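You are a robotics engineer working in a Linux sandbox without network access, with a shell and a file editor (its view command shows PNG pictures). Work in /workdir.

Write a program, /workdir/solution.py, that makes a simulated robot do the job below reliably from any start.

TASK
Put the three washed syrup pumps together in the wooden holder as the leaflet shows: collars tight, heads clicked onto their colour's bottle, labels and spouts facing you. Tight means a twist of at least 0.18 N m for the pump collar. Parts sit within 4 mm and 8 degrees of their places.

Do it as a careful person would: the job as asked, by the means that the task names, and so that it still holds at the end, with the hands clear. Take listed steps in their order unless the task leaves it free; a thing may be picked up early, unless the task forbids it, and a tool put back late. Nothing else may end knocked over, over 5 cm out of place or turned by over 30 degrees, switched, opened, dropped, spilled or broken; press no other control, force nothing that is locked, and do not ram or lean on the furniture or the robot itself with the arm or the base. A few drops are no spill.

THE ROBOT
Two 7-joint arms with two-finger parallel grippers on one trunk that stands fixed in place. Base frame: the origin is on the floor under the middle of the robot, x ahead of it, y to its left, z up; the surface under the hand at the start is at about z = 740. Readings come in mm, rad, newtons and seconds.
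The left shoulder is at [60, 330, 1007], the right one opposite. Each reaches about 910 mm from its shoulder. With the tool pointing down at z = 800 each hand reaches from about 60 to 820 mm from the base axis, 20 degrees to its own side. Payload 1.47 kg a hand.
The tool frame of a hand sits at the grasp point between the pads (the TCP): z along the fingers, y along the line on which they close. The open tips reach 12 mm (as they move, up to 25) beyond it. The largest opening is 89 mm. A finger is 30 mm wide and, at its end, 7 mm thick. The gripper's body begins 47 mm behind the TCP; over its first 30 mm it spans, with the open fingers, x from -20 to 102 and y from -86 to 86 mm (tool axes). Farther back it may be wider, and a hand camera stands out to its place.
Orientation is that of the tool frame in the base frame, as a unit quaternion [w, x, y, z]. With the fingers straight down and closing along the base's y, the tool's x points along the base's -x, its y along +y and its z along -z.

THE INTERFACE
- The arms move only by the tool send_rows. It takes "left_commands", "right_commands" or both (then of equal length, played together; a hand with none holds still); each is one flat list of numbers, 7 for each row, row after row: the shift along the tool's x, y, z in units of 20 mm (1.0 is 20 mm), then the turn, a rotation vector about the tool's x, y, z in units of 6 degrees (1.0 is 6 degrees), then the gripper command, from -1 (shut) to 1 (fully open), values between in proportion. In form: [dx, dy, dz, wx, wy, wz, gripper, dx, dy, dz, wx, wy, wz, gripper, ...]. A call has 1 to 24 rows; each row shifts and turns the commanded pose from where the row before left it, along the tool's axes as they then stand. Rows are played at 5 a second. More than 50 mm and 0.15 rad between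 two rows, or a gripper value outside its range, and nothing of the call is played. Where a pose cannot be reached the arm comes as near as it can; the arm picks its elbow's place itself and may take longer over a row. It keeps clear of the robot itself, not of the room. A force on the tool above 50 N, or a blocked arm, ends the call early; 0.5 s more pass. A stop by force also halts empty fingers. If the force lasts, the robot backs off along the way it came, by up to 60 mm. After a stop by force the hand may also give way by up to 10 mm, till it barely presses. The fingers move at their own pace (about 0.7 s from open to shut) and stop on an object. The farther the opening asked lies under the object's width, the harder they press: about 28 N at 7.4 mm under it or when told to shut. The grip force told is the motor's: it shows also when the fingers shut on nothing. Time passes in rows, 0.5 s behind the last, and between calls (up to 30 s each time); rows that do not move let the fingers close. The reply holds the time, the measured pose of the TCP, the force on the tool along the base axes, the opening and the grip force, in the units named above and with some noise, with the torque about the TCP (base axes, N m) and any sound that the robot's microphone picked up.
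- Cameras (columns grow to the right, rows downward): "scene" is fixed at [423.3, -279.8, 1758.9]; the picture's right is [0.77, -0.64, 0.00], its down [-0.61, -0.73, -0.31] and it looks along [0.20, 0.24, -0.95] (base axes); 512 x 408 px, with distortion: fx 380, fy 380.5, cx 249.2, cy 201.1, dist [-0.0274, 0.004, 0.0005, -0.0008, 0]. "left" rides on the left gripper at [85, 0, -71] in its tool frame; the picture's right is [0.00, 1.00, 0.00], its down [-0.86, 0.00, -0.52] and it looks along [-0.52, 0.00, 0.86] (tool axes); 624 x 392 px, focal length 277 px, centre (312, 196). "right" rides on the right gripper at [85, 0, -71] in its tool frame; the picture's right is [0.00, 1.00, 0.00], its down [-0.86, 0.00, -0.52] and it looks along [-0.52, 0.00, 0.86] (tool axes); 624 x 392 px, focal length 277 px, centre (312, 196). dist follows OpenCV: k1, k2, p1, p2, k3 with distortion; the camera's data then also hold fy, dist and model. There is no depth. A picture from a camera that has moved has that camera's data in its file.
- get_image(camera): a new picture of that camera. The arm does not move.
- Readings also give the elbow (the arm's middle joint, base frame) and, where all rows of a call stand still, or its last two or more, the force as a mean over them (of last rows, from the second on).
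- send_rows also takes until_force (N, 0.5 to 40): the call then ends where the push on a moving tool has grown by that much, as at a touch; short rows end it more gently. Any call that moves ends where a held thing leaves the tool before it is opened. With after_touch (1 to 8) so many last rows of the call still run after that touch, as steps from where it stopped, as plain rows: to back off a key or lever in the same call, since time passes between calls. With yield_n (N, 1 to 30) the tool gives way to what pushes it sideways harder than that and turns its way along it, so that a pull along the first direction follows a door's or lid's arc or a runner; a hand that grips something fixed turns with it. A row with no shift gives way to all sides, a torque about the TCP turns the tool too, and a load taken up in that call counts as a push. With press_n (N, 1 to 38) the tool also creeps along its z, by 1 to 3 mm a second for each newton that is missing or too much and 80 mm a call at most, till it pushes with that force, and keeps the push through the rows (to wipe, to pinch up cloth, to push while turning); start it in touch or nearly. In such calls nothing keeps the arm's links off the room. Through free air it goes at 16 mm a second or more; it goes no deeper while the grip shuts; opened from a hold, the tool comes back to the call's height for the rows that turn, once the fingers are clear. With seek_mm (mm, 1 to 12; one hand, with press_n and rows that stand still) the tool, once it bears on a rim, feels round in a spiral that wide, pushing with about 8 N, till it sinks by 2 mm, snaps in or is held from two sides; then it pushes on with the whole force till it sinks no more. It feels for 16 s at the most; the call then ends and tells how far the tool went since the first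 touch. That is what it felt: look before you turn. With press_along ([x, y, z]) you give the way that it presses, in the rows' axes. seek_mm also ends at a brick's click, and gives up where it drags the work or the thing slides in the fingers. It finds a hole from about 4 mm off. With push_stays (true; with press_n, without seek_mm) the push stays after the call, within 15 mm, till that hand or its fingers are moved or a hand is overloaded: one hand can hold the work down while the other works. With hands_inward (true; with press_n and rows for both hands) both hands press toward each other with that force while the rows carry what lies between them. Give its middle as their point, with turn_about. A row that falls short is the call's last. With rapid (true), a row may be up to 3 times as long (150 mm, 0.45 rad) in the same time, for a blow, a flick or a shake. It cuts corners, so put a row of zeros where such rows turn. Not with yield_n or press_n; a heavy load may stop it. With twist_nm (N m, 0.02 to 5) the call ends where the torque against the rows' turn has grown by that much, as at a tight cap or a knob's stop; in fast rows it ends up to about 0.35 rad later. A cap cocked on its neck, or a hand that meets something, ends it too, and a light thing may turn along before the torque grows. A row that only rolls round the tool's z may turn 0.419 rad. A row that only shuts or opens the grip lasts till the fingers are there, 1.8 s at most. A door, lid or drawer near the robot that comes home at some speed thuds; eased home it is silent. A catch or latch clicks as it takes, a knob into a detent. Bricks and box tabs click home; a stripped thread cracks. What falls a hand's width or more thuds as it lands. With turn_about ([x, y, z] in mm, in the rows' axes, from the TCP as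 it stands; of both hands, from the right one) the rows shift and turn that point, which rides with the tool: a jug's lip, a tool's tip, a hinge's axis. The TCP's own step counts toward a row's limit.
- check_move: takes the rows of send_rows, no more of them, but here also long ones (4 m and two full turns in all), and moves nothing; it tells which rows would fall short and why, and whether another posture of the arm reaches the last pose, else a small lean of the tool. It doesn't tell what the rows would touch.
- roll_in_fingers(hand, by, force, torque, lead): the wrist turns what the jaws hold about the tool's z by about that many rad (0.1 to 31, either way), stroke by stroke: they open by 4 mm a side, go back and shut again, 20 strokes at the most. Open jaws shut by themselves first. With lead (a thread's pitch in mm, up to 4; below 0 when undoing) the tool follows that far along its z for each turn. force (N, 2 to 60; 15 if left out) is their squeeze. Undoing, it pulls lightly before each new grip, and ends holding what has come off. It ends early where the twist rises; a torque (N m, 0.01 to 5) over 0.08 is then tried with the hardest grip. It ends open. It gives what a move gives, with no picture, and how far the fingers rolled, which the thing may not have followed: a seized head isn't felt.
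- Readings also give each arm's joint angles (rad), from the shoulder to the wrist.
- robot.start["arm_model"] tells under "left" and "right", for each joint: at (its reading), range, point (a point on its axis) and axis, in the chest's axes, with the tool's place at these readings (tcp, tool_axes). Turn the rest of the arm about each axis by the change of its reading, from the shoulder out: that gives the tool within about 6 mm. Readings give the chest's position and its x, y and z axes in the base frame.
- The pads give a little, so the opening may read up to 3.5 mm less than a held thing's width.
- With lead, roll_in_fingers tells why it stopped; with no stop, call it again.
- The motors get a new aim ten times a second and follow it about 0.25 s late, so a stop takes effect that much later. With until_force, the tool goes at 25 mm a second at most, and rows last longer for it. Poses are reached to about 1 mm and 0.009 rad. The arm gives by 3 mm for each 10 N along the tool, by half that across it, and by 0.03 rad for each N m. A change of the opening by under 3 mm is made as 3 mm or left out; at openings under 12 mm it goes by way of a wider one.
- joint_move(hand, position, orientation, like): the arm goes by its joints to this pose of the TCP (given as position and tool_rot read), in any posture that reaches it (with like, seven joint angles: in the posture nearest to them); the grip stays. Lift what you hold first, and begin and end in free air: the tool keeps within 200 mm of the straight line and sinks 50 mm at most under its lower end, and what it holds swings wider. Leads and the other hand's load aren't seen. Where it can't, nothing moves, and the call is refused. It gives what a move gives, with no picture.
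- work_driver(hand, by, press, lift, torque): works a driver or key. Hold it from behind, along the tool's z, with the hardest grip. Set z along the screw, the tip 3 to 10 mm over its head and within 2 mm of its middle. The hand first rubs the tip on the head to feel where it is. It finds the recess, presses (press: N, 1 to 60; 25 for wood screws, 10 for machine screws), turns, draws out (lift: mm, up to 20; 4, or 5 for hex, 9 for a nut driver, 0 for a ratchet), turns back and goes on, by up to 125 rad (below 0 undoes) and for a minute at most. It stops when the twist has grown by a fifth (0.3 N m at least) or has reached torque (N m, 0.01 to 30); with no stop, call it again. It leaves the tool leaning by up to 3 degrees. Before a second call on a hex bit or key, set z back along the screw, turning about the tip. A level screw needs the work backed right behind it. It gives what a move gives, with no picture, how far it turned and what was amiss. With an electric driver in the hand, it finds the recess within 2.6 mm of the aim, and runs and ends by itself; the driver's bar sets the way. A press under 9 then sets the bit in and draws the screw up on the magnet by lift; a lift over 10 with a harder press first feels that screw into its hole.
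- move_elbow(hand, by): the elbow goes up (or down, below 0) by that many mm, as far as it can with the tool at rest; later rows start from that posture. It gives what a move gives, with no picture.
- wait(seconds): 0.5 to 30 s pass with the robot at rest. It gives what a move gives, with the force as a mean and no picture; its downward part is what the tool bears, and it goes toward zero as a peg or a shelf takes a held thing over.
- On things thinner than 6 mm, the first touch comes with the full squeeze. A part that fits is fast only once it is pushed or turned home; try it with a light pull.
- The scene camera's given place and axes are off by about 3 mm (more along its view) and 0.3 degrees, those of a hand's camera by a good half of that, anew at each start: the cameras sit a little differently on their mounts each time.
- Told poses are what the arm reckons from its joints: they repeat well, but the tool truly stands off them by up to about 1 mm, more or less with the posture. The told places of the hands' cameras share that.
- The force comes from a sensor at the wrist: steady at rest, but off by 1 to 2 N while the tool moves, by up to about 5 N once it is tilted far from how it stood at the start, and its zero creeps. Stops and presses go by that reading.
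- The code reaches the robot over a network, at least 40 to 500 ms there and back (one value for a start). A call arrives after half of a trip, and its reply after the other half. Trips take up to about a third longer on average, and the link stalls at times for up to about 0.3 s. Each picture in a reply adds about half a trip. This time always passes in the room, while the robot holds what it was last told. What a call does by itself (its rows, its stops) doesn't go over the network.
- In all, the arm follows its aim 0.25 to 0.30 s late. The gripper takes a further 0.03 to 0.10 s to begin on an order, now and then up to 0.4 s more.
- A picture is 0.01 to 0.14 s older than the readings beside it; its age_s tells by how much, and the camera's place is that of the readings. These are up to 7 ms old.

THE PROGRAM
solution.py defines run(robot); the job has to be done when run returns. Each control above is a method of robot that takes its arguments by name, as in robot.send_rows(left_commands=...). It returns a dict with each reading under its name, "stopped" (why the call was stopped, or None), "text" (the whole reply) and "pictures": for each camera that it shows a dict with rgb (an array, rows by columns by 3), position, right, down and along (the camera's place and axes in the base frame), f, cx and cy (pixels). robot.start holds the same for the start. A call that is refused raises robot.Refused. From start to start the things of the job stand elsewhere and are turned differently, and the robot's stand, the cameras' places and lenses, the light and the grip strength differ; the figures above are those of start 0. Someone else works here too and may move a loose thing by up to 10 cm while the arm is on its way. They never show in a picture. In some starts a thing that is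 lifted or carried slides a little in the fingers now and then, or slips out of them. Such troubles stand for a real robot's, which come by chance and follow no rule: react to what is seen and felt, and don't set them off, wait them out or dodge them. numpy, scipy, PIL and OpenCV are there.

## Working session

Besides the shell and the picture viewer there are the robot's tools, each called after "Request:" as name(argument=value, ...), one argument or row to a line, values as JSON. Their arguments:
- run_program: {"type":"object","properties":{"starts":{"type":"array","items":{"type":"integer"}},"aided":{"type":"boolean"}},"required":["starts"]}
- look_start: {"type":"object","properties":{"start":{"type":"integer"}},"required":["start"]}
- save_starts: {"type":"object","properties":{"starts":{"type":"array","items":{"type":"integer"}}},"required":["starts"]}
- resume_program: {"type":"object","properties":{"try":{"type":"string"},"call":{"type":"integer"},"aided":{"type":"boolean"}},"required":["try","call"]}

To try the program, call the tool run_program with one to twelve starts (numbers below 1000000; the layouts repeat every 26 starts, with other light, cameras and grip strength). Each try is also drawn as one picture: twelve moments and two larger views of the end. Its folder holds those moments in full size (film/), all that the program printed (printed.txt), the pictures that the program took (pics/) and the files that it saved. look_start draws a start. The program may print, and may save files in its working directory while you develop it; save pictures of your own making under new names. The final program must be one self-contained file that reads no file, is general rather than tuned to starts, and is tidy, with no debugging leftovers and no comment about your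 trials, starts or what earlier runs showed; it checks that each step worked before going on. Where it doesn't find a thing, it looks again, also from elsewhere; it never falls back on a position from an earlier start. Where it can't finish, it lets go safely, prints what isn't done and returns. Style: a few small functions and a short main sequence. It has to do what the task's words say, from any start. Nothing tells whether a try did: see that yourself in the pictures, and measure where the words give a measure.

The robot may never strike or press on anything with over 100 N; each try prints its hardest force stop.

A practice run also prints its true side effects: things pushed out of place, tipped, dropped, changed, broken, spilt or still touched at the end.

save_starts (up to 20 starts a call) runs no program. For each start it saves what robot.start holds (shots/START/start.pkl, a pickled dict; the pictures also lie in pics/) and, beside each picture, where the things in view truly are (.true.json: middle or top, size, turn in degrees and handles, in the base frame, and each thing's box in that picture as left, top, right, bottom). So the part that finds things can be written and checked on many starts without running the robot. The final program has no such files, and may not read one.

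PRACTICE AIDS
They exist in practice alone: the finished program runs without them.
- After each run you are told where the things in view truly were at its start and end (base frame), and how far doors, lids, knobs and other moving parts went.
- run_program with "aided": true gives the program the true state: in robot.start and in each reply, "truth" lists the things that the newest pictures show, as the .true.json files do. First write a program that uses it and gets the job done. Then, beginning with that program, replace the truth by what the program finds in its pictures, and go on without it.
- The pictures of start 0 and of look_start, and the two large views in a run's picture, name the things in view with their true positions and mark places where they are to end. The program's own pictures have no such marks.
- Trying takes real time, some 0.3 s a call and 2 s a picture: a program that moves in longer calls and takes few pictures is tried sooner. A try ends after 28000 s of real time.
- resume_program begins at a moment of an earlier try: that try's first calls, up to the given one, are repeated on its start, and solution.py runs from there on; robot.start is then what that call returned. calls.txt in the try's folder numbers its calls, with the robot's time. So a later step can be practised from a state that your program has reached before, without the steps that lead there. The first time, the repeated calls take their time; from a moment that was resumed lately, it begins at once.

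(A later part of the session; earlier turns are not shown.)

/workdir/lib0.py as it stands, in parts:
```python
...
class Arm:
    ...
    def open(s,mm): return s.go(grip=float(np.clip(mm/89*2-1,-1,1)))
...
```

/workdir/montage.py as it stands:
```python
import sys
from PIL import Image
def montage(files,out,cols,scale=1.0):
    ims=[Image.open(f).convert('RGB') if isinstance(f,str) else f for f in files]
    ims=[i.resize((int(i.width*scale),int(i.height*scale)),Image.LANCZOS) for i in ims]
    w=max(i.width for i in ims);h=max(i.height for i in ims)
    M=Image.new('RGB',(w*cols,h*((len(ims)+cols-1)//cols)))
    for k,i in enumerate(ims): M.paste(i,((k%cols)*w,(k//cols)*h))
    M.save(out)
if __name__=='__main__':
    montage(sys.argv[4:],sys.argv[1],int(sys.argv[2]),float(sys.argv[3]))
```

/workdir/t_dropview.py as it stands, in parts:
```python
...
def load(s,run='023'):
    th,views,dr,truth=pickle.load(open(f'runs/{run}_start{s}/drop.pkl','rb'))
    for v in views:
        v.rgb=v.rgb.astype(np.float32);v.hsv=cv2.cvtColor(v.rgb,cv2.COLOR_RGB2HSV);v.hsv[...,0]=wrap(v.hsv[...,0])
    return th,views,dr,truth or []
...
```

View /workdir/runs/025_start323/film.png

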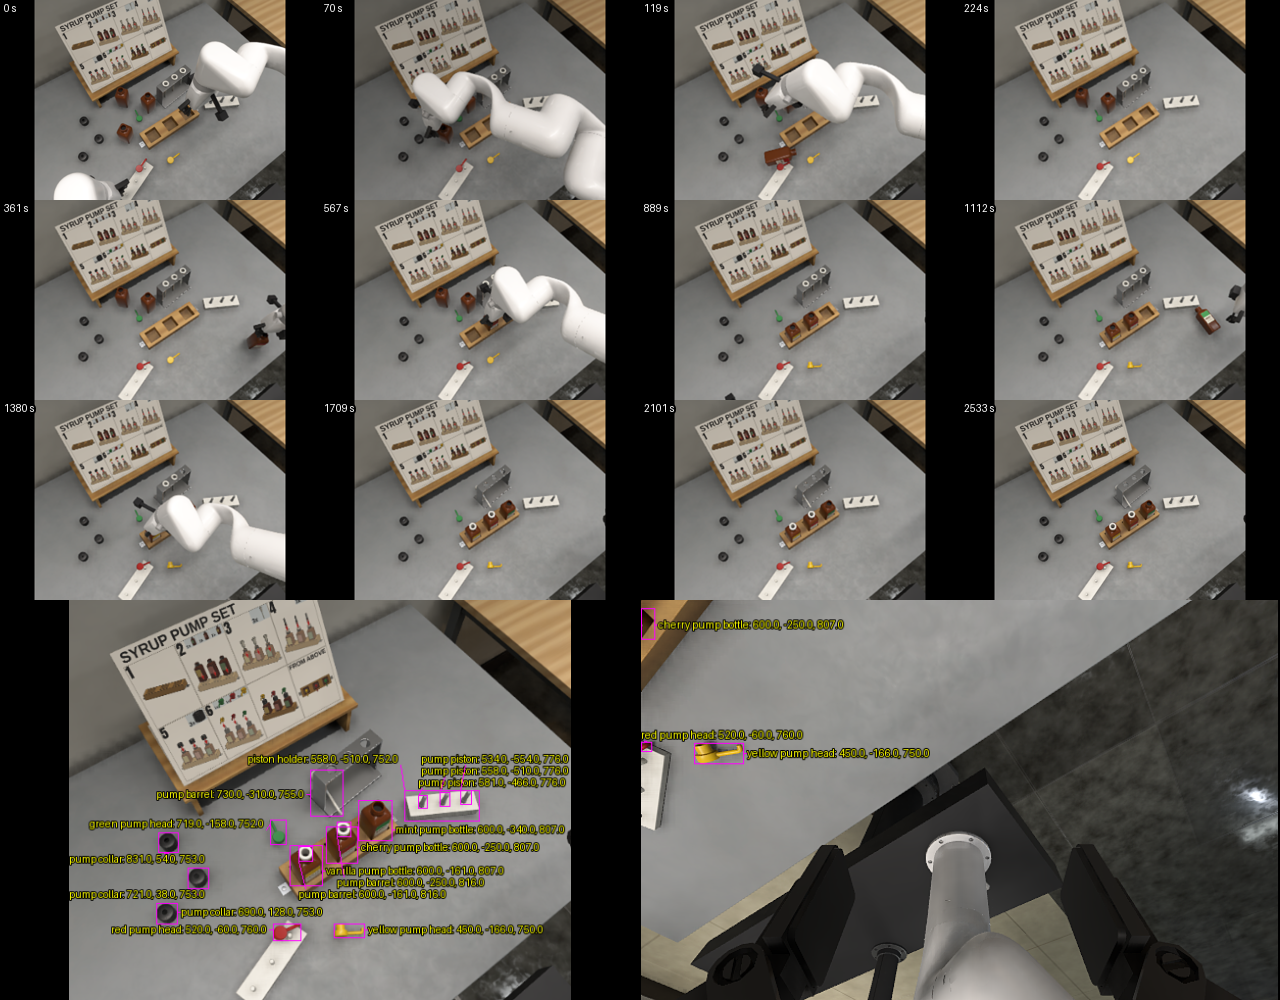

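```bash
cd /workdir && grep -v '^\S* \S*  *! None *$' runs/025_start323/log.txt | grep -E 'TROUBLE|mount|relay|hand_over|search|hints|examine|posture' | cut -c1-170 | sed -n '24,75p'
```

```text
[331 567s] mount bottle:None@[ 727.5 -221.9  739.7]
[354 605s] mount bottle:None@[ 813.3 -140.9  740.4]
[354 605s] relay bottle:None@[ 813.3 -140.9  740.4] [ 600.1 -339.6  744. ]
[388 663s] TROUBLE the bottle slipped out of the fingers
[441 737s] search bottle None
[453 771s]   examine#117 bottle guess [ 440.8 -228.2  769.9] -> [ 440.3 -225.8  769.7] merit 1.56 edge 0.70 tilt 86 views 6
[453 771s]   hints 1.69@[ 441. -228.  770.] 1.69@[ 441. -228.  770.] 1.67@[ 440. -228.  770.] 1.55@[ 441. -227.  770.] 1.51@[ 441. -226.  770.]
[453 771s] search head yellow
[466 818s]   examine#118 head guess [ 458.1 -148.7  752.8] -> [ 459.7 -148.4  754. ] merit 1.52 edge 0.83 tilt 91 views 6
[466 818s]   hints 1.41@[ 458. -149.  753.] 1.39@[ 459. -149.  754.]
[466 818s] mount bottle:green@[ 470.  -281.2  764.2]
[466 818s] relay bottle:green@[ 470.  -281.2  764.2] [ 600.1 -339.6  744. ]
[495 878s]   examine#123 bottle guess [380.3 149.5 764.4] -> [377.8 149.5 766.8] merit 1.66 edge 0.77 tilt 90 views 4
[495 878s] relay bottle:None@[440.8 149.5 764.5] [ 600.1 -339.6  744. ]
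[506 897s] hand_over
[514 908s]   posture right [ 300. -500. 1080.] [-0.5 -0.6 -0.1  2.3 -0.   1.5  0. ]
[515 911s]   posture left [ 300.  500. 1080.] [-0.5 -0.6 -0.1  2.3 -0.   1.5  0. ]
[549 961s] mount bottle:green@[444.4 151.6 764.8]
[549 961s] relay bottle:green@[444.4 151.6 764.8] [ 600.1 -339.6  744. ]
[558 980s] hand_over
[562 988s]   posture left [ 449.8  -28.  1127.5] [-1.2 -0.6  1.3  1.7  1.   1.6  1.7]
[563 990s]   posture right [ 450.2 -175.2 1180.6] [ 0.6 -0.4 -0.6  2.1  0.9  1.4 -0.2]
[571 1003s]   posture right [ 300. -500. 1080.] [-0.5 -0.6 -0.1  2.3 -0.   1.5  0. ]
[572 1006s]   posture left [ 300.  500. 1080.] [-0.5 -0.6 -0.1  2.3 -0.   1.5  0. ]
[580 1017s] TROUBLE the bottle slipped out of the fingers
[633 1091s] search bottle None
[645 1126s]   examine#164 bottle guess [ 426.9 -540.9  766.6] -> [ 426.6 -540.6  765.4] merit 1.48 edge 0.78 tilt 90 views 6
[658 1151s]   examine#165 bottle guess [ 414.7 -528.3  784.5] -> [ 426.6 -540.6  765.6] merit 1.50 edge 0.81 tilt 91 views 6
[658 1151s]   hints 1.52@[ 427. -541.  767.] 1.51@[ 427. -541.  767.] 1.50@[ 427. -541.  767.] 1.50@[ 425. -541.  766.] 1.46@[ 427. -541.  765.]
[658 1151s] mount bottle:green@[ 363.8 -535.1  765.7]
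[658 1151s] relay bottle:green@[ 363.8 -535.1  765.7] [ 600.1 -339.6  744. ]
[690 1216s]   examine#170 bottle guess [380.8 149.8 764.8] -> [380.  148.8 766.9] merit 1.43 edge 0.78 tilt 90 views 4
[690 1216s] relay bottle:None@[317.  148.7 764.5] [ 600.1 -339.6  744. ]
[699 1237s] hand_over
[704 1248s]   posture left [ 450.4  -28.8 1128. ] [-1.2 -0.6  1.3  1.7  1.   1.6  1.7]
[705 1252s]   posture right [ 450.4 -174.8 1182.4] [ 0.6 -0.4 -0.6  2.1  0.9  1.5 -0.2]
[713 1264s]   posture right [ 300. -500. 1080.] [-0.5 -0.6 -0.1  2.3 -0.   1.5  0. ]
[714 1267s]   posture left [ 300.  500. 1080.] [-0.5 -0.6 -0.1  2.3 -0.   1.5  0. ]
[733 1297s]   examine#177 bottle guess [ 328.9 -499.7  803. ] -> [ 326.6 -498.8  802.8] merit 1.54 edge 0.77 tilt 0 views 4
[761 1346s] mount barrel:None@[ 738.  -410.5  754. ]
[783 1383s] mount barrel:None@[ 731.5 -360.7  754.6]
[802 1414s] mount barrel:None@[ 725.7 -311.2  754.3]
[812 1428s] TROUBLE the barrel slipped out of the fingers
[865 1500s] search barrel None
[878 1533s]   examine#207 barrel guess [ 266.6 -751.1  877.9] -> [ 232.3 -704.6  882.1] merit 0.36 edge 0.25 tilt 151 views 5
[891 1558s]   examine#208 barrel guess [ 246.2 -790.3  842.3] -> [ 206.5 -748.   846.6] merit 0.37 edge 0.22 tilt 141 views 5
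[904 1584s]   examine#209 barrel guess [594.4 541.1 887.7] -> [646.  605.9 850.1] merit 1.02 edge 0.03 tilt 148 views 6
[917 1608s]   examine#210 barrel guess [ 232.7 -345.7  905.5] -> [ 164.8 -329.1  841.8] merit 0.44 edge 0.24 tilt 150 views 5
[917 1608s]   hints 1.06@[ 267. -751.  878.] 1.04@[ 246. -790.  842.] 1.00@[594. 541. 888.] 0.88@[ 233. -346.  906.] 0.82@[ 212. -616.  794.]
[969 1684s] search barrel None
[982 1729s]   examine#222 barrel guess [663.7 550.8 816.4] -> [726.5 586.6 822.2] merit 0.99 edge 0.02 tilt 103 views 6
[995 1755s]   examine#223 barrel guess [585.9 521.4 863.6] -> [633.4 578.3 820.9] merit 0.97 edge 0.04 tilt 119 views 6
```

```bash
cd /workdir && grep -v '^\S* \S*  *! None *$' runs/025_start320/log.txt | grep -E 'TROUBLE|mount|relay|s\] take|set_down|hand_over|search|hints|examine|posture|wound' | cut -c1-170 | awk '/TROUBLE/{f=1} f' | head -70
```

```text
[308 534s] TROUBLE the collar slipped out of the fingers
[360 610s] search collar None
[374 672s]   examine#78 collar guess [344.1 102.1 756.8] -> [343.8 102.8 756.6] merit 1.47 edge 0.57 tilt 88 views 6
[387 697s]   examine#79 collar guess [236.5 216.5 884.7] -> [149.7 207.6 755.3] merit 1.04 edge 0.07 tilt 24 views 5
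[400 723s]   examine#80 collar guess [231.2 123.6 873.6] -> [149.3 136.2 753.6] merit 1.22 edge 0.23 tilt 94 views 5
[413 748s]   examine#81 collar guess [241.8  28.  874. ] -> [165.9  11.6 749.5] merit 1.12 edge 0.27 tilt 93 views 6
[413 748s]   hints 1.71@[344. 102. 757.] 1.60@[236. 216. 885.] 1.56@[231. 124. 874.] 1.41@[242.  28. 874.] 1.39@[239.  72. 866.]
[413 748s] mount collar:None@[355.7  96.5 757.8]
[413 748s] relay collar:None@[355.7  96.5 757.8] [550.9  39.9 854.5]
[413 748s] take collar:None@[355.7  96.5 757.8] grip(left,w35.5,o55.5,c1)
[421 765s] hand_over
[425 774s]   posture left [ 449.1    9.6 1113.9] [-1.1 -0.6  1.2  1.8  1.   1.6  1.6]
[426 777s]   posture right [ 450.1 -127.4 1159.1] [ 0.6 -0.4 -0.5  2.2  1.   1.3 -0.2]
[434 789s]   posture right [ 300. -500. 1080.] [-0.5 -0.6 -0.1  2.3 -0.   1.5  0. ]
[435 792s]   posture left [ 300.  500. 1080.] [-0.5 -0.6 -0.1  2.3 -0.   1.5  0. ]
[436 792s] set_down right [ 330.  -500.1  740. ]
[454 847s]   examine#88 collar guess [ 328.9 -499.4  753.5] -> [ 328.7 -499.3  753. ] merit 1.76 edge 0.83 tilt 0 views 4
[454 847s] take collar:None@[ 328.7 -499.3  740. ] grip(right,w35.5,o55.5,c0)
[482 974s] mount collar:None@[ 407.2 -101.7  740.2]
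[482 974s] take collar:None@[ 407.2 -101.7  740.2] grip(right,w35.5,o55.5,c0)
[509 1093s] mount collar:None@[664.3 267.  739.8]
[509 1093s] relay collar:None@[664.3 267.  739.8] [ 550.3 -140.1  854.5]
[509 1093s] take collar:None@[664.3 267.  739.8] grip(left,w35.5,o55.5,c1)
[519 1113s] set_down left [405.  199.9 740. ]
[525 1128s] take collar:None@[406.3 198.8 740. ] grip(right,w35.5,o55.5,c0)
[550 1253s] mount head:red@[632.4 318.6 740.2]
[550 1253s] relay head:red@[632.4 318.6 740.2] [550.6 -50.1 901. ]
[550 1253s] take head:red@[632.4 318.6 740.2] grip(left,w26,o46,c1)
[562 1272s] set_down left [405.  199.9 740. ]
[571 1290s] take head:red@[404.2 200.3 740. ] grip(right,w26,o46,c4)
[616 1348s] TROUBLE the head slipped out of the fingers
[670 1429s] search head red
[682 1486s]   examine#124 head guess [371.5  -5.  752.5] -> [371.2  -5.2 751.7] merit 1.46 edge 0.67 tilt 177 views 6
[695 1526s]   examine#125 head guess [380.  -21.2 793.6] -> [371.6  -5.3 752.3] merit 1.62 edge 0.80 tilt 179 views 6
[695 1526s]   hints 1.60@[372.  -5. 752.] 1.55@[372.  -5. 753.] 1.54@[372.  -5. 753.] 1.04@[380. -21. 794.] 0.64@[519. -32. 855.]
[695 1526s] mount head:red@[371.7  -5.6 764. ]
[695 1526s] relay head:red@[371.7  -5.6 764. ] [550.6 -50.1 901. ]
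[695 1526s] take head:red@[371.7  -5.6 764. ] grip(left,w17.5,o37.5,c1)
[708 1557s] hand_over
[716 1569s]   posture right [ 300. -500. 1080.] [-0.5 -0.6 -0.1  2.3 -0.   1.5  0. ]
[717 1572s]   posture left [ 300.  500. 1080.] [-0.5 -0.6 -0.1  2.3 -0.   1.5  0. ]
[717 1572s] set_down left [371.4  -6.2 764. ]
[751 1626s] mount head:red@[371.4  -6.2 764. ]
[751 1626s] relay head:red@[371.4  -6.2 764. ] [550.6 -50.1 901. ]
[751 1626s] take head:red@[371.4  -6.2 764. ] grip(left,w17.5,o37.5,c2)
[760 1643s] hand_over
[768 1654s]   posture right [ 300. -500. 1080.] [-0.5 -0.6 -0.1  2.3 -0.   1.5  0. ]
[769 1656s]   posture left [ 300.  500. 1080.] [-0.5 -0.6 -0.1  2.3 -0.   1.5  0. ]
[769 1656s] set_down left [370.9  -7.1 763.9]
[800 1711s] mount head:red@[372.   -8.5 763.9]
[800 1711s] relay head:red@[372.   -8.5 763.9] [550.6 -50.1 901. ]
[800 1711s] take head:red@[372.   -8.5 763.9] grip(left,w17.5,o37.5,c1)
[811 1733s] hand_over
[812 1736s] TROUBLE the head slipped out of the fingers
[864 1812s] search head red
[878 1872s]   examine#153 head guess [430.2 178.9 751.5] -> [429.3 179.3 749.9] merit 1.37 edge 0.58 tilt 179 views 6
[891 1899s]   examine#154 head guess [543.2 -53.9 909.5] -> [542.6 -55.2 909.6] merit 0.28 edge 0.19 tilt 176 views 6
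[907 1929s]   examine#155 head guess [559.4  44.4 911.9] -> [558.4  44.9 911.1] merit 0.33 edge 0.19 tilt 168 views 6
[920 1952s]   examine#156 head guess [ 542.9 -138.   907.6] -> [550.  -51.4 846.8] merit 0.52 edge 0.52 tilt 78 views 6
[920 1952s]   hints 1.58@[430. 179. 751.] 1.57@[430. 179. 751.] 1.51@[430. 179. 752.] 0.39@[543. -54. 910.] 0.32@[559.  44. 912.]
[920 1952s] mount head:red@[429.5 179.2 764. ]
[920 1952s] relay head:red@[429.5 179.2 764. ] [550.6 -50.1 901. ]
[920 1952s] take head:red@[429.5 179.2 764. ] grip(left,w17.5,o37.5,c1)
[933 1977s] hand_over
[939 1985s] TROUBLE the head slipped out of the fingers
[991 2057s] search head red
[1003 2085s]   examine#165 head guess [543.7 -46.6 910. ] -> [542.6 -45.2 913.5] merit 0.32 edge 0.20 tilt 4 views 6
[1017 2114s]   examine#166 head guess [218.2 313.4 891.9] -> [172.4 362.1 857.9] merit 0.32 edge 0.16 tilt 30 views 5
[1030 2139s]   examine#167 head guess [ 544.8 -143.7  906.2] -> [551.2 -49.2 854.1] merit 0.39 edge 0.39 tilt 104 views 6
[1045 2170s]   examine#168 head guess [544.5  35.3 908.7] -> [554.1 -41.5 843. ] merit 0.30 edge 0.30 tilt 89 views 6
```

```bash
cd /workdir && grep -v '^\S* \S*  *! None *$' runs/025_start320/log.txt | grep -v survey | awk '/^\[571 /{f=1} /^\[617 /{f=0} f' | cut -c1-170 | head -50; echo ...; grep -v '^\S* \S*  *! None *$' runs/025_start320/log.txt | awk '/^\[695 /{f=1} /^\[719 /{f=0} f' | cut -c1-170 | tail -22;  echo ...; grep -v '^\S* \S*  *! None *$' runs/025_start320/log.txt | awk '/^\[920 /{f=1} /^\[941 /{f=0} f' | cut -c1-170 | tail -22; sed -n '708,718p;933,940p' runs/025_start320/calls.txt | cut -c1-200
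```

```text
[571 1290s]   open 46 -> 46.0 [404.2 199.6 767.9] F [ 0.  -1.   0.5]
[571 1290s] take head:red@[404.2 200.3 740. ] grip(right,w26,o46,c4)
[575 1302s]   fit#115 take head 0.90 top [404.  200.2 764.1] d [-0.2 -0.1  0.1] r [-0.   0.6 -0.8] tilt 0.7 yaw -21
[577 1304s]   fit#116 take head 0.74 top [403.3 199.9 763.8] d [-0.7 -0.3 -0.2] r [ 0.4 -1.5  0.3] tilt 0.9 yaw -21
[577 1304s]   fit#117 take head 0.79 top [404.  199.7 763.2] d [ 0.7 -0.1 -0.6] r [-0.1  1.   0.2] tilt 0.3 yaw -21
[580 1308s]   feel [404.  199.7 768.1] err [ 0.5 -0.1 -0.3] F [0.1 0.1 0.4] op 46.0 [159.   0.  -0.]
[581 1309s]   open 0 -> 27.5 [404.4 199.7 768. ] F [0.  0.3 0.6]
[582 1311s] insert red
[585 1317s]   fit#118 see_held head 0.79 top [514.1 -50.5 955.4] d [ 0.6 -0.3 -0.9] r [ 0.1 -1.8  0.1] tilt 2.1 yaw 180
[585 1317s]   fit#119 insert collar 0.79 top [551.6 -50.3 881.9] d [-0.2 -0.2  0.4] r [0.  0.3 0. ] tilt 1.5 yaw 120
[591 1325s]   feel [550.8 -49.9 938.7] err [ 0.5 -0.2  1.7] F [-0.3  0.2  3.1] op 27.5 [-0. -2. -0.]
[592 1326s]   feel [550.8 -49.9 938.7] err [1.  0.1 1.7] F [-0.2 -0.2  6. ] op 27.5 [ 0. -2.  0.]
[592 1326s] click_on
[593 1327s]   press [551.9 -49.4 940.6] F [-0.4 -0.4  8.4]
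[594 1328s]   press [552.8 -49.  940.6] F [-1.1 -0.9 11.4]
[595 1329s]   press [553.1 -48.9 940.6] F [-1.4 -1.2 13.9]
[596 1330s]   press [552.8 -48.9 940.6] F [-1.3 -1.2 16.2]
[597 1330s]   press [553.3 -48.9 940.6] F [-2.  -1.9 18.9]
[598 1331s]   press [554.1 -48.9 938.9] F [-0.8 -1.3 18.9]
[599 1332s]   press [554.5 -49.4 936.3] F [ 0.8 -1.  17.6]
[600 1333s]   press [553.6 -49.  932.2] F [ 0.3 -0.9 15.3]
[601 1334s]   press [554.4 -48.7 932. ] F [ 0.  -1.  17.6]
[602 1335s]   press [554.8 -48.6 932. ] F [-0.1 -1.1 19.9]
[603 1336s]   press [554.9 -48.6 931.9] F [ 0.1 -1.1 22. ]
[604 1337s]   press [555.1 -48.4 932.2] F [-0.5 -1.5 24.5]
[605 1338s]   press [555.8 -48.4 931.8] F [-1.  -1.9 27. ]
[606 1338s]   press [556.4 -48.2 931.1] F [-0.5 -1.7 28.4]
[607 1339s]   press [556.9 -48.2 929.7] F [ 0.5 -1.2 28.9]
[608 1340s]   press [557.5 -47.9 928.8] F [ 0.5 -1.9 30.3]
[609 1341s]   press [557.6 -47.5 926.9] F [ 1.4 -2.  30.5]
[610 1342s]   press [557.5 -47.5 924.5] F [ 1.8 -1.5 30.4]
[611 1343s]   press [557.8 -47.7 922.2] F [ 2.1 -1.7 30.2]
[612 1344s]   press [558.  -47.4 921.1] F [ 2.  -1.6 30.3]
[613 1345s]   press [557.6 -47.6 918.8] F [ 2.1 -1.3 30.1]
[614 1346s]   press [558.  -48.  914.8] F [ 2.8 -0.1 25.4]
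[615 1347s]   press [556.1 -47.5 911.8] F [ 1.3  0.  25.4]
[616 1348s] TROUBLE the head slipped out of the fingers
...
[695 1526s]   examine#125 head guess [380.  -21.2 793.6] -> [371.6  -5.3 752.3] merit 1.62 edge 0.80 tilt 179 views 6
[695 1526s]   hints 1.60@[372.  -5. 752.] 1.55@[372.  -5. 753.] 1.54@[372.  -5. 753.] 1.04@[380. -21. 794.] 0.64@[519. -32. 855.]
[695 1526s] mount head:red@[371.7  -5.6 764. ]
[695 1526s] relay head:red@[371.7  -5.6 764. ] [550.6 -50.1 901. ]
[695 1526s] take head:red@[371.7  -5.6 764. ] grip(left,w17.5,o37.5,c1)
[699 1546s]   fit#126 take head 0.85 top [371.2  -5.9 740.6] d [-0.4 -0.8  0.6] r [-1.  -0.3 -0. ] tilt 179.8 yaw 129
[701 1548s]   fit#127 take head 0.76 top [371.   -5.8 740.5] d [-0.2  0.   0.7] r [0.7 1.  0.1] tilt 178.6 yaw 129
[701 1548s]   fit#128 take head 0.80 top [371.   -5.8 740.5] d [ 0.  -0.   0.5] r [-0.1 -0.1 -0. ] tilt 178.8 yaw 129
[706 1554s]   feel [371.6  -6.4 779.5] err [-0.1 -0.6  0.4] F [-0.2 -1.1  0.5] op 37.2 [-46.  -1.  -0.]
[707 1556s]   open 0 -> 18.1 [371.5  -7.  780. ] F [-0.3 -1.2  0.5]
[708 1557s] hand_over
[710 1562s]   fit#129 see_held head 0.74 top [ 299.5  500.7 1039.5] d [ 0.9 -0.4  0.5] r [-0.1 -0.4  0.1] tilt 179.0 yaw -150
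[711 1563s]   open 46 -> 46.0 [ 299.5 -500.4 1080.2] F [0.  0.3 0.2]
[713 1565s]   open 56.0 -> 56.1 [ 299.5 -500.4 1080.2] F [0.1 0.2 0.2]
[716 1569s]   posture right [ 300. -500. 1080.] [-0.5 -0.6 -0.1  2.3 -0.   1.5  0. ]
[717 1572s]   posture left [ 300.  500. 1080.] [-0.5 -0.6 -0.1  2.3 -0.   1.5  0. ]
[717 1572s] set_down left [371.4  -6.2 764. ]
...
[1683 3214s]    ! None stops so far: 1, the hardest at 59 N
[1685 3216s]    ! None stops so far: 1, the hardest at 59 N
[1686 3216s] search head red
[1686 3216s]   find head NONE
[1687 3225s]    ! None stops so far: 1, the hardest at 59 N
[1688 3226s]    ! None stops so far: 1, the hardest at 59 N
[1688 3226s]   feel [541.3 -54.2 986. ] err [-0.3  0.4 -0.5] F [ 0.4 -0.8 -0.3] op 88.4 [-90.  -0.   0.]
[1690 3230s]    ! None stops so far: 1, the hardest at 59 N
[1691 3230s]    ! None stops so far: 1, the hardest at 59 N
[1691 3230s]   feel [544.6 -51.4 986. ] err [-0.1 -0.8 -0.3] F [ 0.3 -1.  -0.4] op 88.4 [-10.   0.  -0.]
[1693 3234s]    ! None stops so far: 1, the hardest at 59 N
[1694 3235s]    ! None stops so far: 1, the hardest at 59 N
[1694 3235s]   feel [542.4 -47.6 986. ] err [ 0.1 -0.5 -0.2] F [ 0.7 -0.8 -0.7] op 88.4 [70. -0.  0.]
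[1696 3238s]    ! None stops so far: 1, the hardest at 59 N
[1697 3239s]    ! None stops so far: 1, the hardest at 59 N
[1697 3239s]   feel [538.3 -49.1 986. ] err [ 0.1 -0.8  0.7] F [ 0.2 -0.7 -0.5] op 88.4 [150.   0.  -0.]
[1698 3239s]   examine#217 head guess [541.3 -50.8 910.8] -> [539.4 -49.6 905.9] merit 0.29 edge 0.20 tilt 177 views 6
[1698 3239s]   hints 0.32@[541. -51. 911.]
[1699 3242s]    ! None stops so far: 1, the hardest at 59 N
[1700 3247s]    ! None stops so far: 1, the hardest at 59 N
[1701 3248s]    ! None stops so far: 1, the hardest at 59 N
[1701 3248s] END real 2733
708 1556.9 s send_rows
709 1561.8 s send_rows
710 1561.9 s get_image
711 1563.4 s send_rows
712 1564.6 s send_rows
713 1565.9 s send_rows
714 1567.4 s send_rows
715 1569.4 s joint_move
716 1571.5 s joint_move
717 1575.6 s send_rows
718 1575.7 s get_image
933 1980.8 s get_image
934 1982.3 s send_rows
935 1983.5 s send_rows
936 1984.6 s send_rows
937 1985.9 s send_rows
938 1989.0 s send_rows
939 1989.1 s get_image
940 1991.5 s send_rows
```

View /workdir/runs/025_start320/film.png

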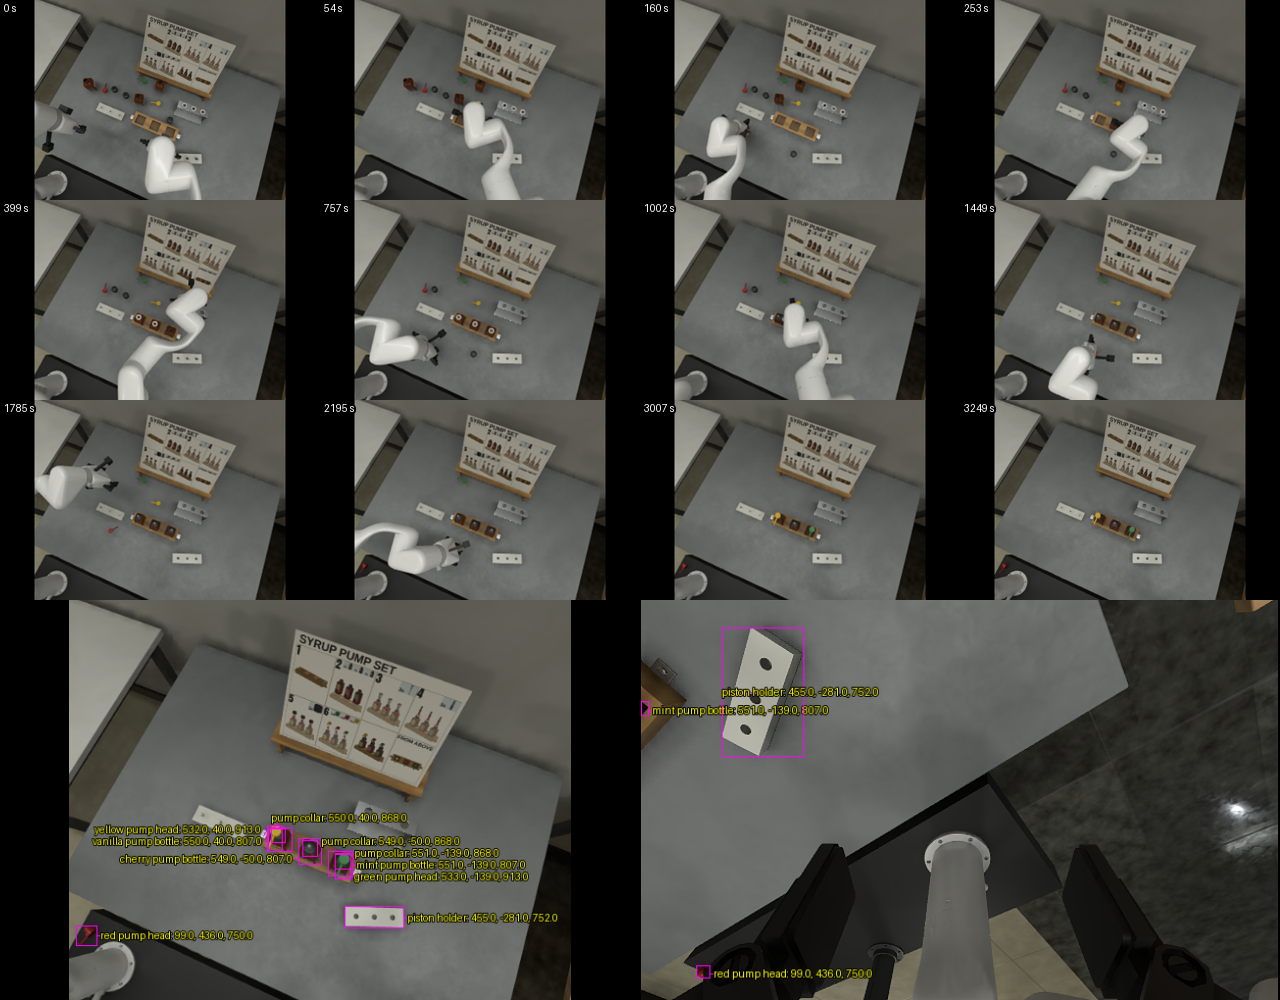

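```bash
cd /workdir && cat show.py; for d in runs/022_* runs/025_*; do awk '/take head/{tk=1} tk&&/open 0 ->/{match($0,/\[[^]]*\] F/);split(substr($0,RSTART+1,RLENGTH-4),a," ");z0=a[3];tk=0} /see_held head/{match($0,/d \[[^]]*\]/);dd=substr($0,RSTART,RLENGTH)} /  feel/{last=$0} /click_on/{match(last,/feel \[[^]]*\]/);split(substr(last,RSTART+6,RLENGTH-7),g," ");match(last,/err \[[^]]*\]/);split(substr(last,RSTART+5,RLENGTH-6),e," ");printf "%s z0 %.1f touch %.1f depth %.1f %s ", FILENAME, z0, g[3]+e[3], g[3]+e[3]-z0, dd; c=1;f=""} c&&/press/{match($0,/F \[[^]]*\]/);split(substr($0,RSTART+3,RLENGTH-4),F," ");match($0,/press \[[^]]*\]/);split(substr($0,RSTART+7,RLENGTH-8),P," ");f=f sprintf(" %.0f@%.1f",F[3],P[3]-z0)} c&&/ open /{print substr(f,1,110);c=0}' $d/log.txt; echo; done | grep . | sed 's/runs.02//;s/.log.txt//;s/_start/_/' | cut -c1-190
```

```text
import sys,glob,pickle
from ds import *
from core import *
import montage
def load(run,k):
    d=glob.glob(f'/workdir/runs/{run}*')[-1] if '/' not in run else run
    f=pickle.load(open(f'{d}/fit{k:03d}.pkl','rb'));V=[];files=sorted(glob.glob(f'{d}/pics/*.png'),key=lambda x:int(x.split('/')[-1].split('_')[0]));last=int(open(f'{d}/log.txt').read().strip().split('\n[')[-1].split()[0])
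    for n,side,cam,tool,op in f['views']:
        calls=[l.split() for l in open(f'{d}/calls.txt') if l[0].isdigit()];later=sum('get_image' in l for l in calls[len(calls)-last+n:]);c=geo.load(files[len(files)-1-later]);v=View(c,tool,op,np.eye(4));v.camera=cam;V.append(v)
    return f,V,[Thing(k,p) for k,p in f['others']]
if __name__=='__main__':
    ims=[]
    for a in sys.argv[1:]:
        if '_' in a: run=a;continue
        f,V,O=load(run,int(a.rstrip('brw')));t=Thing(f['kind'],f['before' if 'b' in a else 'after'],None,f['score'])
        if 'r' in a: t.pose=f['before'];fit(t,V,O,f['spread'],f['pivot'])
        ims.append(overlay(V[-1],t,O,**(dict(size=300,zoom=1) if 'w' in a else {})) or Image.new('RGB',(300,300)))
    montage.montage(ims,'/workdir/v/a.png',min(5,len(ims)))
2_312 z0 769.0 touch 938.4 depth 169.4 d [-0.1 -0.5  0.5]  6@168.9 8@168.4 10@168.0 11@166.4 15@166.2 16@166.1 17@165.0 21@164.1 18@160.7
2_312 z0 769.8 touch 939.0 depth 169.2 d [-0.1  0.7  0.2]  5@168.7 7@168.1 10@167.6 12@166.4 14@166.1 15@166.0 19@165.7 22@165.1 23@164.7 26@164.5 24@160.3
2_312 z0 769.9 touch 938.1 depth 168.2 d [-0.3 -0.5  0.9]  6@167.5 7@166.3 10@166.0 12@165.5 14@164.9 16@164.4 14@160.6
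2_313 z0 768.2 touch 937.1 depth 168.9 d [-0.7  0.7  1.5]  6@168.4 8@167.5 10@166.4 12@166.0 13@165.9 16@165.4 18@164.7 16@160.7
2_313 z0 768.6 touch 937.8 depth 169.2 d [-0.1  0.8  1.4]  7@168.3 8@167.3 10@167.1 13@166.5 14@166.1 17@165.6 16@163.6 17@161.5
2_313 z0 768.7 touch 938.2 depth 169.5 d [ 0.3  0.7 -0. ]  4@168.8 6@167.8 7@166.7 9@166.4 12@165.9 13@165.5 16@164.8 13@161.1
2_314 z0 769.3 touch 938.6 depth 169.3 d [-0.1  0.1 -0.2]  4@168.6 5@168.1 7@166.7 9@166.5 11@165.9 14@165.3 15@165.0 18@164.4 16@160.8
2_314 z0 767.7 touch 938.2 depth 170.5 d [ 0.9 -0.1 -0.6]  3@169.5 4@168.8 6@167.9 7@166.8 9@166.3 11@166.0 14@165.5 15@165.3 14@161.9
2_314 z0 767.4 touch 936.8 depth 169.4 d [0.3 0.3 0.9]  4@168.7 6@168.0 8@167.5 10@166.4 12@166.2 15@165.6 18@165.2 19@164.6 23@164.3 19@160.1
2_315 z0 768.4 touch 936.1 depth 167.7 d [-1.3 -0.3  3.1]  7@167.1 9@166.6 12@166.1 13@164.8 16@164.5 19@164.2 20@164.0 23@163.6 27@163.2 29@162.9 26@158.4
2_315 z0 769.6 touch 939.4 depth 169.8 d [-0.3 -0.3 -0. ]  4@169.2 6@168.4 7@167.1 9@166.8 12@166.0 15@165.5 18@164.8 13@161.2
2_315 z0 768.1 touch 937.2 depth 169.1 d [-0.5 -0.1  0.5]  7@168.8 10@168.3 12@167.6 13@166.4 17@166.1 19@165.8 22@165.4 26@164.6 28@164.3 24@159.9
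2_316 z0 769.3 touch 938.2 depth 168.9 d [-0.8  0.3  0.8]  6@168.6 8@168.1 10@167.6 10@166.5 12@166.1 14@165.9 16@165.6 18@165.3 19@164.9 23@164.6 22@160.4
2_317 z0 768.4 touch 938.0 depth 169.6 d [ 0.1 -0.3 -0. ]  4@168.9 7@167.9 7@166.9 10@166.4 12@166.1 14@165.7 15@165.0 12@161.0
2_317 z0 768.3 touch 937.1 depth 168.8 d [-0.3 -0.3  0.4]  5@168.3 7@167.6 8@166.2 11@165.7 13@165.3 17@164.6 15@161.8
2_317 z0 766.7 touch 937.1 depth 170.4 d [ 0.7 -0.3 -0.2]  3@169.6 5@168.9 6@167.8 9@166.7 11@166.1 15@165.8 16@165.5 13@163.1 17@161.4
2_318 z0 766.9 touch 936.1 depth 169.2 d [-0.4  0.3  1.3]  4@168.6 5@167.8 6@166.8 8@166.2 11@165.7 12@165.4 14@164.9 16@164.4 14@160.6
2_318 z0 769.1 touch 938.1 depth 169.0 d [-0.7  0.2  1. ]  4@168.8 7@167.9 8@167.5 9@166.1 12@165.9 13@165.7 15@165.5 17@165.2 19@164.7 21@164.4 23@164.3 20@159.7
2_319 z0 768.6 touch 937.9 depth 169.3 d [-0.9  0.1  1.3]  4@168.4 5@166.9 8@166.5 10@165.8 12@165.4 14@165.0 12@162.2
2_319 z0 768.0 touch 937.5 depth 169.5 d [-0.8  0.3  0.5]  4@168.7 6@168.2 8@167.3 9@166.1 12@165.8 14@165.4 16@164.8 12@161.1
2_319 z0 769.0 touch 938.3 depth 169.3 d [-0.8  0.1 -0.1]  5@168.9 7@167.9 8@166.6 10@166.4 11@166.1 15@165.6 17@165.1 19@164.8 16@160.7
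2_321 z0 769.5 touch 938.8 depth 169.3 d [-0.4  0.2 -0.3]  4@168.8 6@168.2 8@167.7 9@166.3 11@166.2 12@165.7 16@165.4 19@165.0 20@164.6 17@163.6 22@160.7
2_321 z0 769.4 touch 939.8 depth 170.4 d [ 0.4  0.  -1. ]  3@169.8 5@169.4 6@168.8 9@168.2 10@167.1 12@166.9 15@166.9 18@166.6 20@166.3 23@166.0 24@165.4 27@164.6 27@16
2_321 z0 769.2 touch 939.1 depth 169.9 d [ 0.5  0.5 -0.5]  2@169.7 4@169.3 6@168.8 8@168.3 10@168.0 11@166.4 14@166.5 17@166.3 18@166.1 21@165.4 20@164.9 24@163.8 20@15
2_322 z0 767.9 touch 936.4 depth 168.5 d [-1.   0.3  2. ]  5@167.8 7@167.2 8@166.3 11@165.8 12@165.1 15@164.7 17@164.4 14@160.5
2_322 z0 768.1 touch 937.0 depth 168.9 d [-0.9 -0.2  1.3]  5@168.3 7@167.7 9@166.6 10@166.5 12@165.7 15@165.3 16@165.3 19@164.8 17@160.7
2_322 z0 769.5 touch 939.3 depth 169.8 d [ 0.8 -0.3 -0.9]  4@169.1 7@168.5 8@168.0 10@167.5 12@166.2 14@165.7 16@165.6 18@165.3 20@164.8 20@160.6
2_323 z0 769.0 touch 937.4 depth 168.4 d [-0.6  0.1  1.2]  6@167.6 7@166.6 9@166.2 11@165.5 13@165.2 16@164.5 17@164.1 15@160.6
2_323 z0 769.2 touch 938.5 depth 169.3 d [ 0.6 -0.2 -0.5]  5@168.9 8@168.2 9@167.9 10@166.5 13@166.4 16@166.2 18@165.9 20@165.7 23@165.3 19@160.6
5_316 z0 768.8 touch 939.1 depth 170.3 d [-1.   0.5  1.4]  4@169.7 6@168.9 8@168.7 8@167.3 10@167.0 12@166.7 14@166.3 16@166.3 18@166.0 20@165.3 22@164.9 24@164.9 22@16
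5_316 z0 768.8 touch 937.6 depth 168.8 d [-0.4  0.8  1.4]  6@168.3 8@167.9 10@167.2 11@166.0 14@165.9 16@165.6 17@165.4 20@165.1 22@164.6 24@164.3 21@159.8
5_316 z0 769.3 touch 938.4 depth 169.1 d [-0.3  0.6  0.7]  5@168.4 8@167.7 9@167.4 11@166.3 14@166.0 16@165.8 18@165.5 20@164.9 20@164.6 24@164.1 21@160.3
5_318 z0 768.3 touch 937.5 depth 169.2 d [-0.5  0.4  0.5]  5@168.5 7@168.0 8@167.4 10@166.2 12@166.0 14@165.7 16@165.4 18@165.1 21@164.7 22@164.2 20@159.9
5_318 z0 768.6 touch 937.9 depth 169.3 d [-0.2  0.4  0.7]  4@168.4 5@167.8 6@166.9 9@166.4 11@165.9 12@165.2 14@164.7 12@161.2
5_318 z0 768.5 touch 937.5 depth 169.0 d [-0.2  0.5  0.3]  5@168.6 7@167.8 9@167.2 10@166.3 12@166.1 16@165.6 18@165.2 20@165.0 22@164.5 24@164.2 20@159.9
5_320 z0 768.0 touch 940.4 depth 172.4 d [ 0.6 -0.3 -0.9]  8@172.6 11@172.6 14@172.6 16@172.6 19@172.6 19@170.9 18@168.3 15@164.2 18@164.0 20@164.0 22@163.9 24@164.2 27
5_320 z0 769.0 touch 938.7 depth 169.7 d [-0.5 -0.3  0.9]  5@169.0 7@168.4 9@167.9 10@167.0 13@166.7 15@166.2 17@166.0 19@165.4 17@164.7 19@161.2
5_320 z0 767.6 touch 937.6 depth 170.0 d [0.1 0.  0.3]  2@169.3 4@168.6 6@167.5 6@166.4 9@165.9 12@165.7 14@165.1 16@164.6 14@160.8
```

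```bash
cd /workdir && export OMP_NUM_THREADS=1 OPENBLAS_NUM_THREADS=1; grep -E 'fit#.* (insert|inspect) ' runs/025_start320/log.txt | cut -c1-150 | awk '{print}' | grep -E ' -(4[0-9]|5[0-9])\.[0-9 ] ' ; python show.py 025_start320 119 119b 118 && echo ok
```

```text
[86 166s]   fit#15 insert holder 0.84 top [551.  -49.7 740. ] d [0.  0.6 0. ] r [0.  0.  0.1] tilt 0.0 yaw -0
[96 180s]   fit#16 inspect bottle 0.92 top [550.8 -49.7 869.9] d [-0.2  0.  -0.1] r [-0.  -0.7 -0.3] tilt 0.7 yaw 179
[129 245s]   fit#25 insert holder 0.97 top [551.9 -49.8 740. ] d [ 0.9 -0.   0. ] r [ 0.  0. -0.] tilt 0.0 yaw -0
[166 316s]   fit#35 insert holder 0.88 top [550.6 -50.1 740. ] d [-1.3 -0.3  0. ] r [0. 0. 0.] tilt 0.0 yaw -0
[207 378s]   fit#43 insert bottle 0.75 top [551.1 -50.  870. ] d [ 0.3 -0.2 -0. ] r [0. 0. 0.] tilt 0.7 yaw 179
[216 395s]   fit#44 inspect barrel 0.83 top [551.4 -50.  878.5] d [ 0.3 -0.1 -0.5] r [0.  0.2 0.1] tilt 0.2 yaw 20
[268 472s]   fit#59 insert barrel 0.84 top [551.3 -50.4 879. ] d [-0.1 -0.3  0. ] r [0.  0.1 0. ] tilt 0.3 yaw 20
[275 481s]   fit#60 inspect piston 0.67 top [551.2 -50.  915.4] d [-0.1  0.4  2.4] r [-0.3 -0.1  0.2] tilt 0.3 yaw -20
[494 991s]   fit#99 insert barrel 0.91 top [550.5 -51.  878.9] d [-0.8 -0.6 -0.1] r [ 0.1 -0.2 -0. ] tilt 0.1 yaw 20
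[509 1093s]   fit#100 inspect collar 0.91 top [551.8 -50.  882.9] d [1.3 1.  1.4] r [-0.5  1.1  0.3] tilt 1.2 yaw 120
[585 1317s]   fit#119 insert collar 0.79 top [551.6 -50.3 881.9] d [-0.2 -0.2  0.4] r [0.  0.3 0. ] tilt 1.5 yaw 120
ok
```

View /workdir/v/a.png

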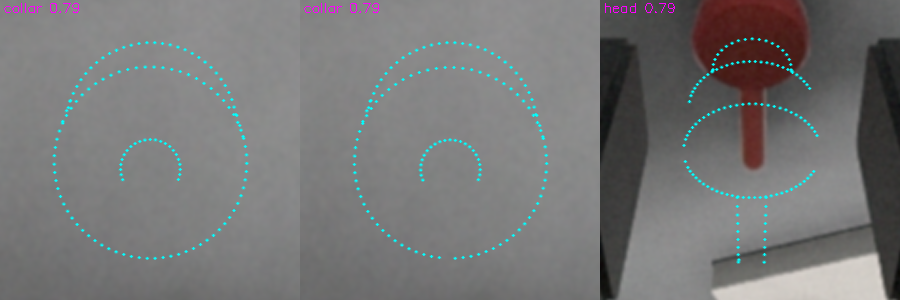

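```bash
cd /workdir && grep -v '^\S* \S*  *! None *$' runs/025_start316/log.txt | grep -v 'survey ' | grep -B22 -A14 -m1 TROUBLE | cut -c1-170
```

```text
[332 816s]    ! the twist at the wrist rose to the torque asked for fingers rolled: 0.471 | strokes: 2
[332 816s] inspect collar:None@[599.3 -48.3 864.4] red
[334 818s]   fit#77 inspect collar 0.89 top [600.8 -48.9 883.5] d [ 2.  -0.6  2. ] r [-0.   1.2  0.1] tilt 1.2 yaw -20
[334 818s] mount collar:None@[782.6 -15.3 739.8]
[334 818s] relay collar:None@[782.6 -15.3 739.8] [ 599.8 -138.6  854.5]
[334 818s] take collar:None@[782.6 -15.3 739.8] grip(left,w35.5,o55.5,c16)
[338 830s]   fit#78 take collar 0.90 top [782.5 -14.5 766.9] d [-0.1  0.8  0.1] r [0. 0. 0.] tilt 0.0 yaw -1
[340 833s]   fit#79 take collar 0.95 top [782.2 -15.  767.5] d [-0.4 -0.5  0.6] r [0. 0. 0.] tilt 0.0 yaw -1
[340 833s]   fit#80 take collar 0.97 top [782.2 -15.  767.8] d [0.  0.  0.4] r [0. 0. 0.] tilt 0.0 yaw -1
[342 838s]   feel [778.8  -8.9 770.3] err [ 0.5 -0.3 -0.5] F [-0.6 -3.3 -0.7] op 55.7 [-61.  50.  -0.]
[343 840s]   open 0 -> 35.5 [779.3  -9.3 770.2] F [-0.6 -3.2 -0.8]
[344 841s] set_down left [455.  -23.6 740. ]
[345 846s]   wound left [ 0.3  0.   0.4  2.1  2.9 -0.1 -2.9]
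[346 846s]   fit#81 see_held collar 0.95 top [456.  -23.  957.4] d [-0.   0.1 -0.2] r [-0.  0. -0.] tilt 0.1 yaw 18
[347 848s]   wound left [ 0.3  0.   0.4  2.1  2.9 -0.1 -2.9]
[348 849s]   wound left [ 0.3  0.   0.4  2.1  2.9 -0.1 -2.9]
[349 850s]    ! None left hand out of reach, approached as far as the arm can: row 1 (row 1: the arm can't take that pose from this posture; short by 3.0 mm and 0.017 rad
[349 850s]   wound left [ 0.3  0.   0.4  2.1  2.9 -0.1 -2.9]
[350 852s]   wound left [ 0.3  0.   0.4  2.1  2.9 -0.1 -2.9]
[351 855s]    ! None left hand out of reach, approached as far as the arm can: row 10 (row 10: joint 5, 7 at its end (1 is at the shoulder); short by 6.0 mm and 0.017 rad
[352 859s]   wound left [ 0.8  0.2 -0.   2.3  3.1  0.2 -3.1]
[352 859s]   feel [450.3 -19.4 765.6] err [ 2.5  2.7 74.7] F [-0.4 -3.3 -0.1] op 35.5 [-42.  50.  -0.]
[352 859s] TROUBLE something is in the way of the collar
[352 859s] set_down left [782.2 -15.  740.8]
[354 863s]   fit#82 see_held collar 0.95 top [780.9 -14.9 956.8] d [ 0.8 -1.1  0.1] r [0.  0.2 0. ] tilt 0.2 yaw -0
[359 878s]    ! touch 
[359 878s]   feel [779.6  -8.3 766.3] err [ 0.5 -1.4  3.7] F [-0.4 -3.  -0.2] op 35.5 [-61.  50.  -1.]
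[360 879s]   open 55.5 -> 55.3 [780.1  -9.7 769.9] F [-0.5 -3.  -0.6]
[361 881s]   open 55.5 -> 56.0 [ 302.  -500.8 1078.7] F [ 0.4  0.1 -0.1]
[361 881s] survey
[386 925s] mount collar:None@[782.8 -16.3 740.1]
[386 925s] relay collar:None@[782.8 -16.3 740.1] [ 599.8 -138.6  854.5]
[386 925s] take collar:None@[782.8 -16.3 740.1] grip(left,w35.5,o55.5,c28)
[390 936s]   fit#89 take collar 0.90 top [783.6 -15.5 767.2] d [0.6 0.6 0.1] r [0. 0. 0.] tilt 0.4 yaw -1
[392 939s]   fit#90 take collar 0.95 top [783.4 -15.8 767.7] d [-0.2 -0.2  0.5] r [0. 0. 0.] tilt 0.4 yaw -1
[392 939s]   fit#91 take collar 0.97 top [783.4 -15.8 768. ] d [0.  0.  0.3] r [0. 0. 0.] tilt 0.4 yaw -1
[397 948s]   feel [780.   -9.7 770.4] err [ 0.2  0.3 -0. ] F [-0.7 -3.2 -0.4] op 56.0 [-61.  50.  -0.]
```

```bash
cd /workdir && python -c "
import pickle,glob,numpy as np
np.set_printoptions(precision=2,suppress=True)
s=pickle.load(open(sorted(glob.glob('shots/*/start.pkl'))[0],'rb'))
m=s['arm_model']['left']
print(m.keys() if isinstance(m,dict) else type(m))
for k,v in m.items():
    if k=='joints':
        for j in v: print(j)
    else: print(k,v)
"; grep -v '^\S* \S*  *! None *$' runs/025_start316/log.txt | grep -v 'survey ' | awk '/^\[397 /{f=1} /^\[440 /{f=0} f' | cut -c1-190 | head -40; ls *.py | tr '\n' ' '
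```

```text
dict_keys(['at', 'range', 'point', 'axis', 'slides', 'tcp', 'tool_axes'])
at [0.95661, -0.43022, -0.73112, 2.26038, -0.30037, 1.22417, -2.76495]
range [[-3.05433, 3.05433], [-2.02458, 2.05949], [-3.05433, 3.05433], [-0.05236, 3.15905], [-3.05433, 3.05433], [-1.65806, 3.10669], [-3.05433, 3.05433]]
point [[60.0, 330.0, 0.0], [60.0, 330.0, 0.0], [-10.4, 429.9, 266.3], [38.7, 421.1, 282.6], [370.0, 314.4, 236.3], [370.0, 314.4, 236.3], [440.8, 286.4, 139.4]]
axis [[0.0, 0.0, -1.0], [0.8173, 0.5762, 0.0], [0.2404, -0.3409, -0.9089], [0.2587, 0.9249, -0.2785], [-0.8747, 0.3466, 0.3386], [0.3683, 0.9297, -0.0002], [-0.001, 0.0006, 1.0]]
slides [False, False, False, False, False, False, False]
tcp [441.0, 286.3, -10.4]
tool_axes [[-1.0, 0.0006, -0.001], [0.0006, 1.0, -0.0006], [0.001, -0.0006, -1.0]]
[397 948s]   feel [780.   -9.7 770.4] err [ 0.2  0.3 -0. ] F [-0.7 -3.2 -0.4] op 56.0 [-61.  50.  -0.]
[398 950s]   open 0 -> 35.1 [780.2  -9.2 770.5] F [-0.6 -3.2 -0.3]
[399 951s] set_down left [455.  -23.6 740. ]
[400 955s]   wound left [ 0.9  0.  -0.1  2.2  2.8 -0.1 -2.8]
[401 955s]   fit#92 see_held collar 0.20 top [457.4 -22.1 948.9] d [ 0.6 -0.1 -9.1] r [-0.  -0.3  0. ] tilt 0.3 yaw 18
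[402 958s]   wound left [ 0.9  0.  -0.2  2.1  3.  -0.1 -3. ]
[403 959s]    ! stopped in row 2 (left hand): the arm was blocked; the comma left hand out of reach, approached as far as the arm can: row 1 (row 1: joint 5, 7 at its end (1 is at the should
[403 959s]   wound left [ 0.9 -0.   0.1  2.2  3.1 -0.1 -3.1]
[403 959s] TROUBLE the left hand was stopped: stopped in row 2 (left hand): the arm was blocked; the commanded pose is now the measured one
[403 959s] set_down left [783.3 -15.9 741. ]
[404 964s]    ! None stops so far: 1
[405 967s]    ! None stops so far: 1
[406 967s]   fit#93 see_held collar 0.95 top [783.  -15.2 956.1] d [ 0.5 -0.6 -0.8] r [0.  0.2 0. ] tilt 0.4 yaw -1
[407 970s]    ! None stops so far: 1
[408 971s]    ! None stops so far: 1
[409 972s]    ! None stops so far: 1
[410 978s]    ! None stops so far: 1
[411 982s]    ! None stops so far: 1
[411 982s]   feel [780.2  -8.6 767.2] err [-0.2  1.3  3.3] F [-1.7 -3.5  3.2] op 35.1 [-61.  50.  -0.]
[412 983s]    ! None stops so far: 1
[412 983s]   open 55.5 -> 55.7 [778.9  -7.  767.4] F [-1.  -3.1 -0.4]
[412 983s] survey
[413 988s]    ! None stops so far: 1
[415 991s]    ! None stops so far: 1
[417 994s]    ! None stops so far: 1
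[419 998s]    ! None stops so far: 1
[421 1001s]    ! None stops so far: 1
[423 1004s]    ! None stops so far: 1
[425 1009s]    ! None stops so far: 1
[426 1011s]    ! None stops so far: 1
[427 1012s]    ! None stops so far: 1
[429 1015s]    ! None stops so far: 1
[431 1018s]    ! None stops so far: 1
[433 1022s]    ! None stops so far: 1
[435 1025s]    ! None stops so far: 1
[437 1028s]    ! None stops so far: 1
[438 1028s] mount collar:None@[783.3 -14.  739.7]
[438 1028s] relay collar:None@[783.3 -14.  739.7] [ 599.8 -138.6  854.5]
[438 1028s] take collar:None@[783.3 -14.  739.7] grip(right,w35.5,o55.5,c34)
[439 1035s]    ! None stops so far: 1
core.py dev.py ds.py exp_drop.py exp_meet.py geo.py lib0.py montage.py show.py sol_dev.py solution.py t_dims.py t_dropview.py t_fallen.py t_find.py t_fit.py t_hand.py t_pist.py t_plan.py t_plan2.py t_survey.py t_thin.py t_top.py t_why.py tab.py truthlay.py 
```

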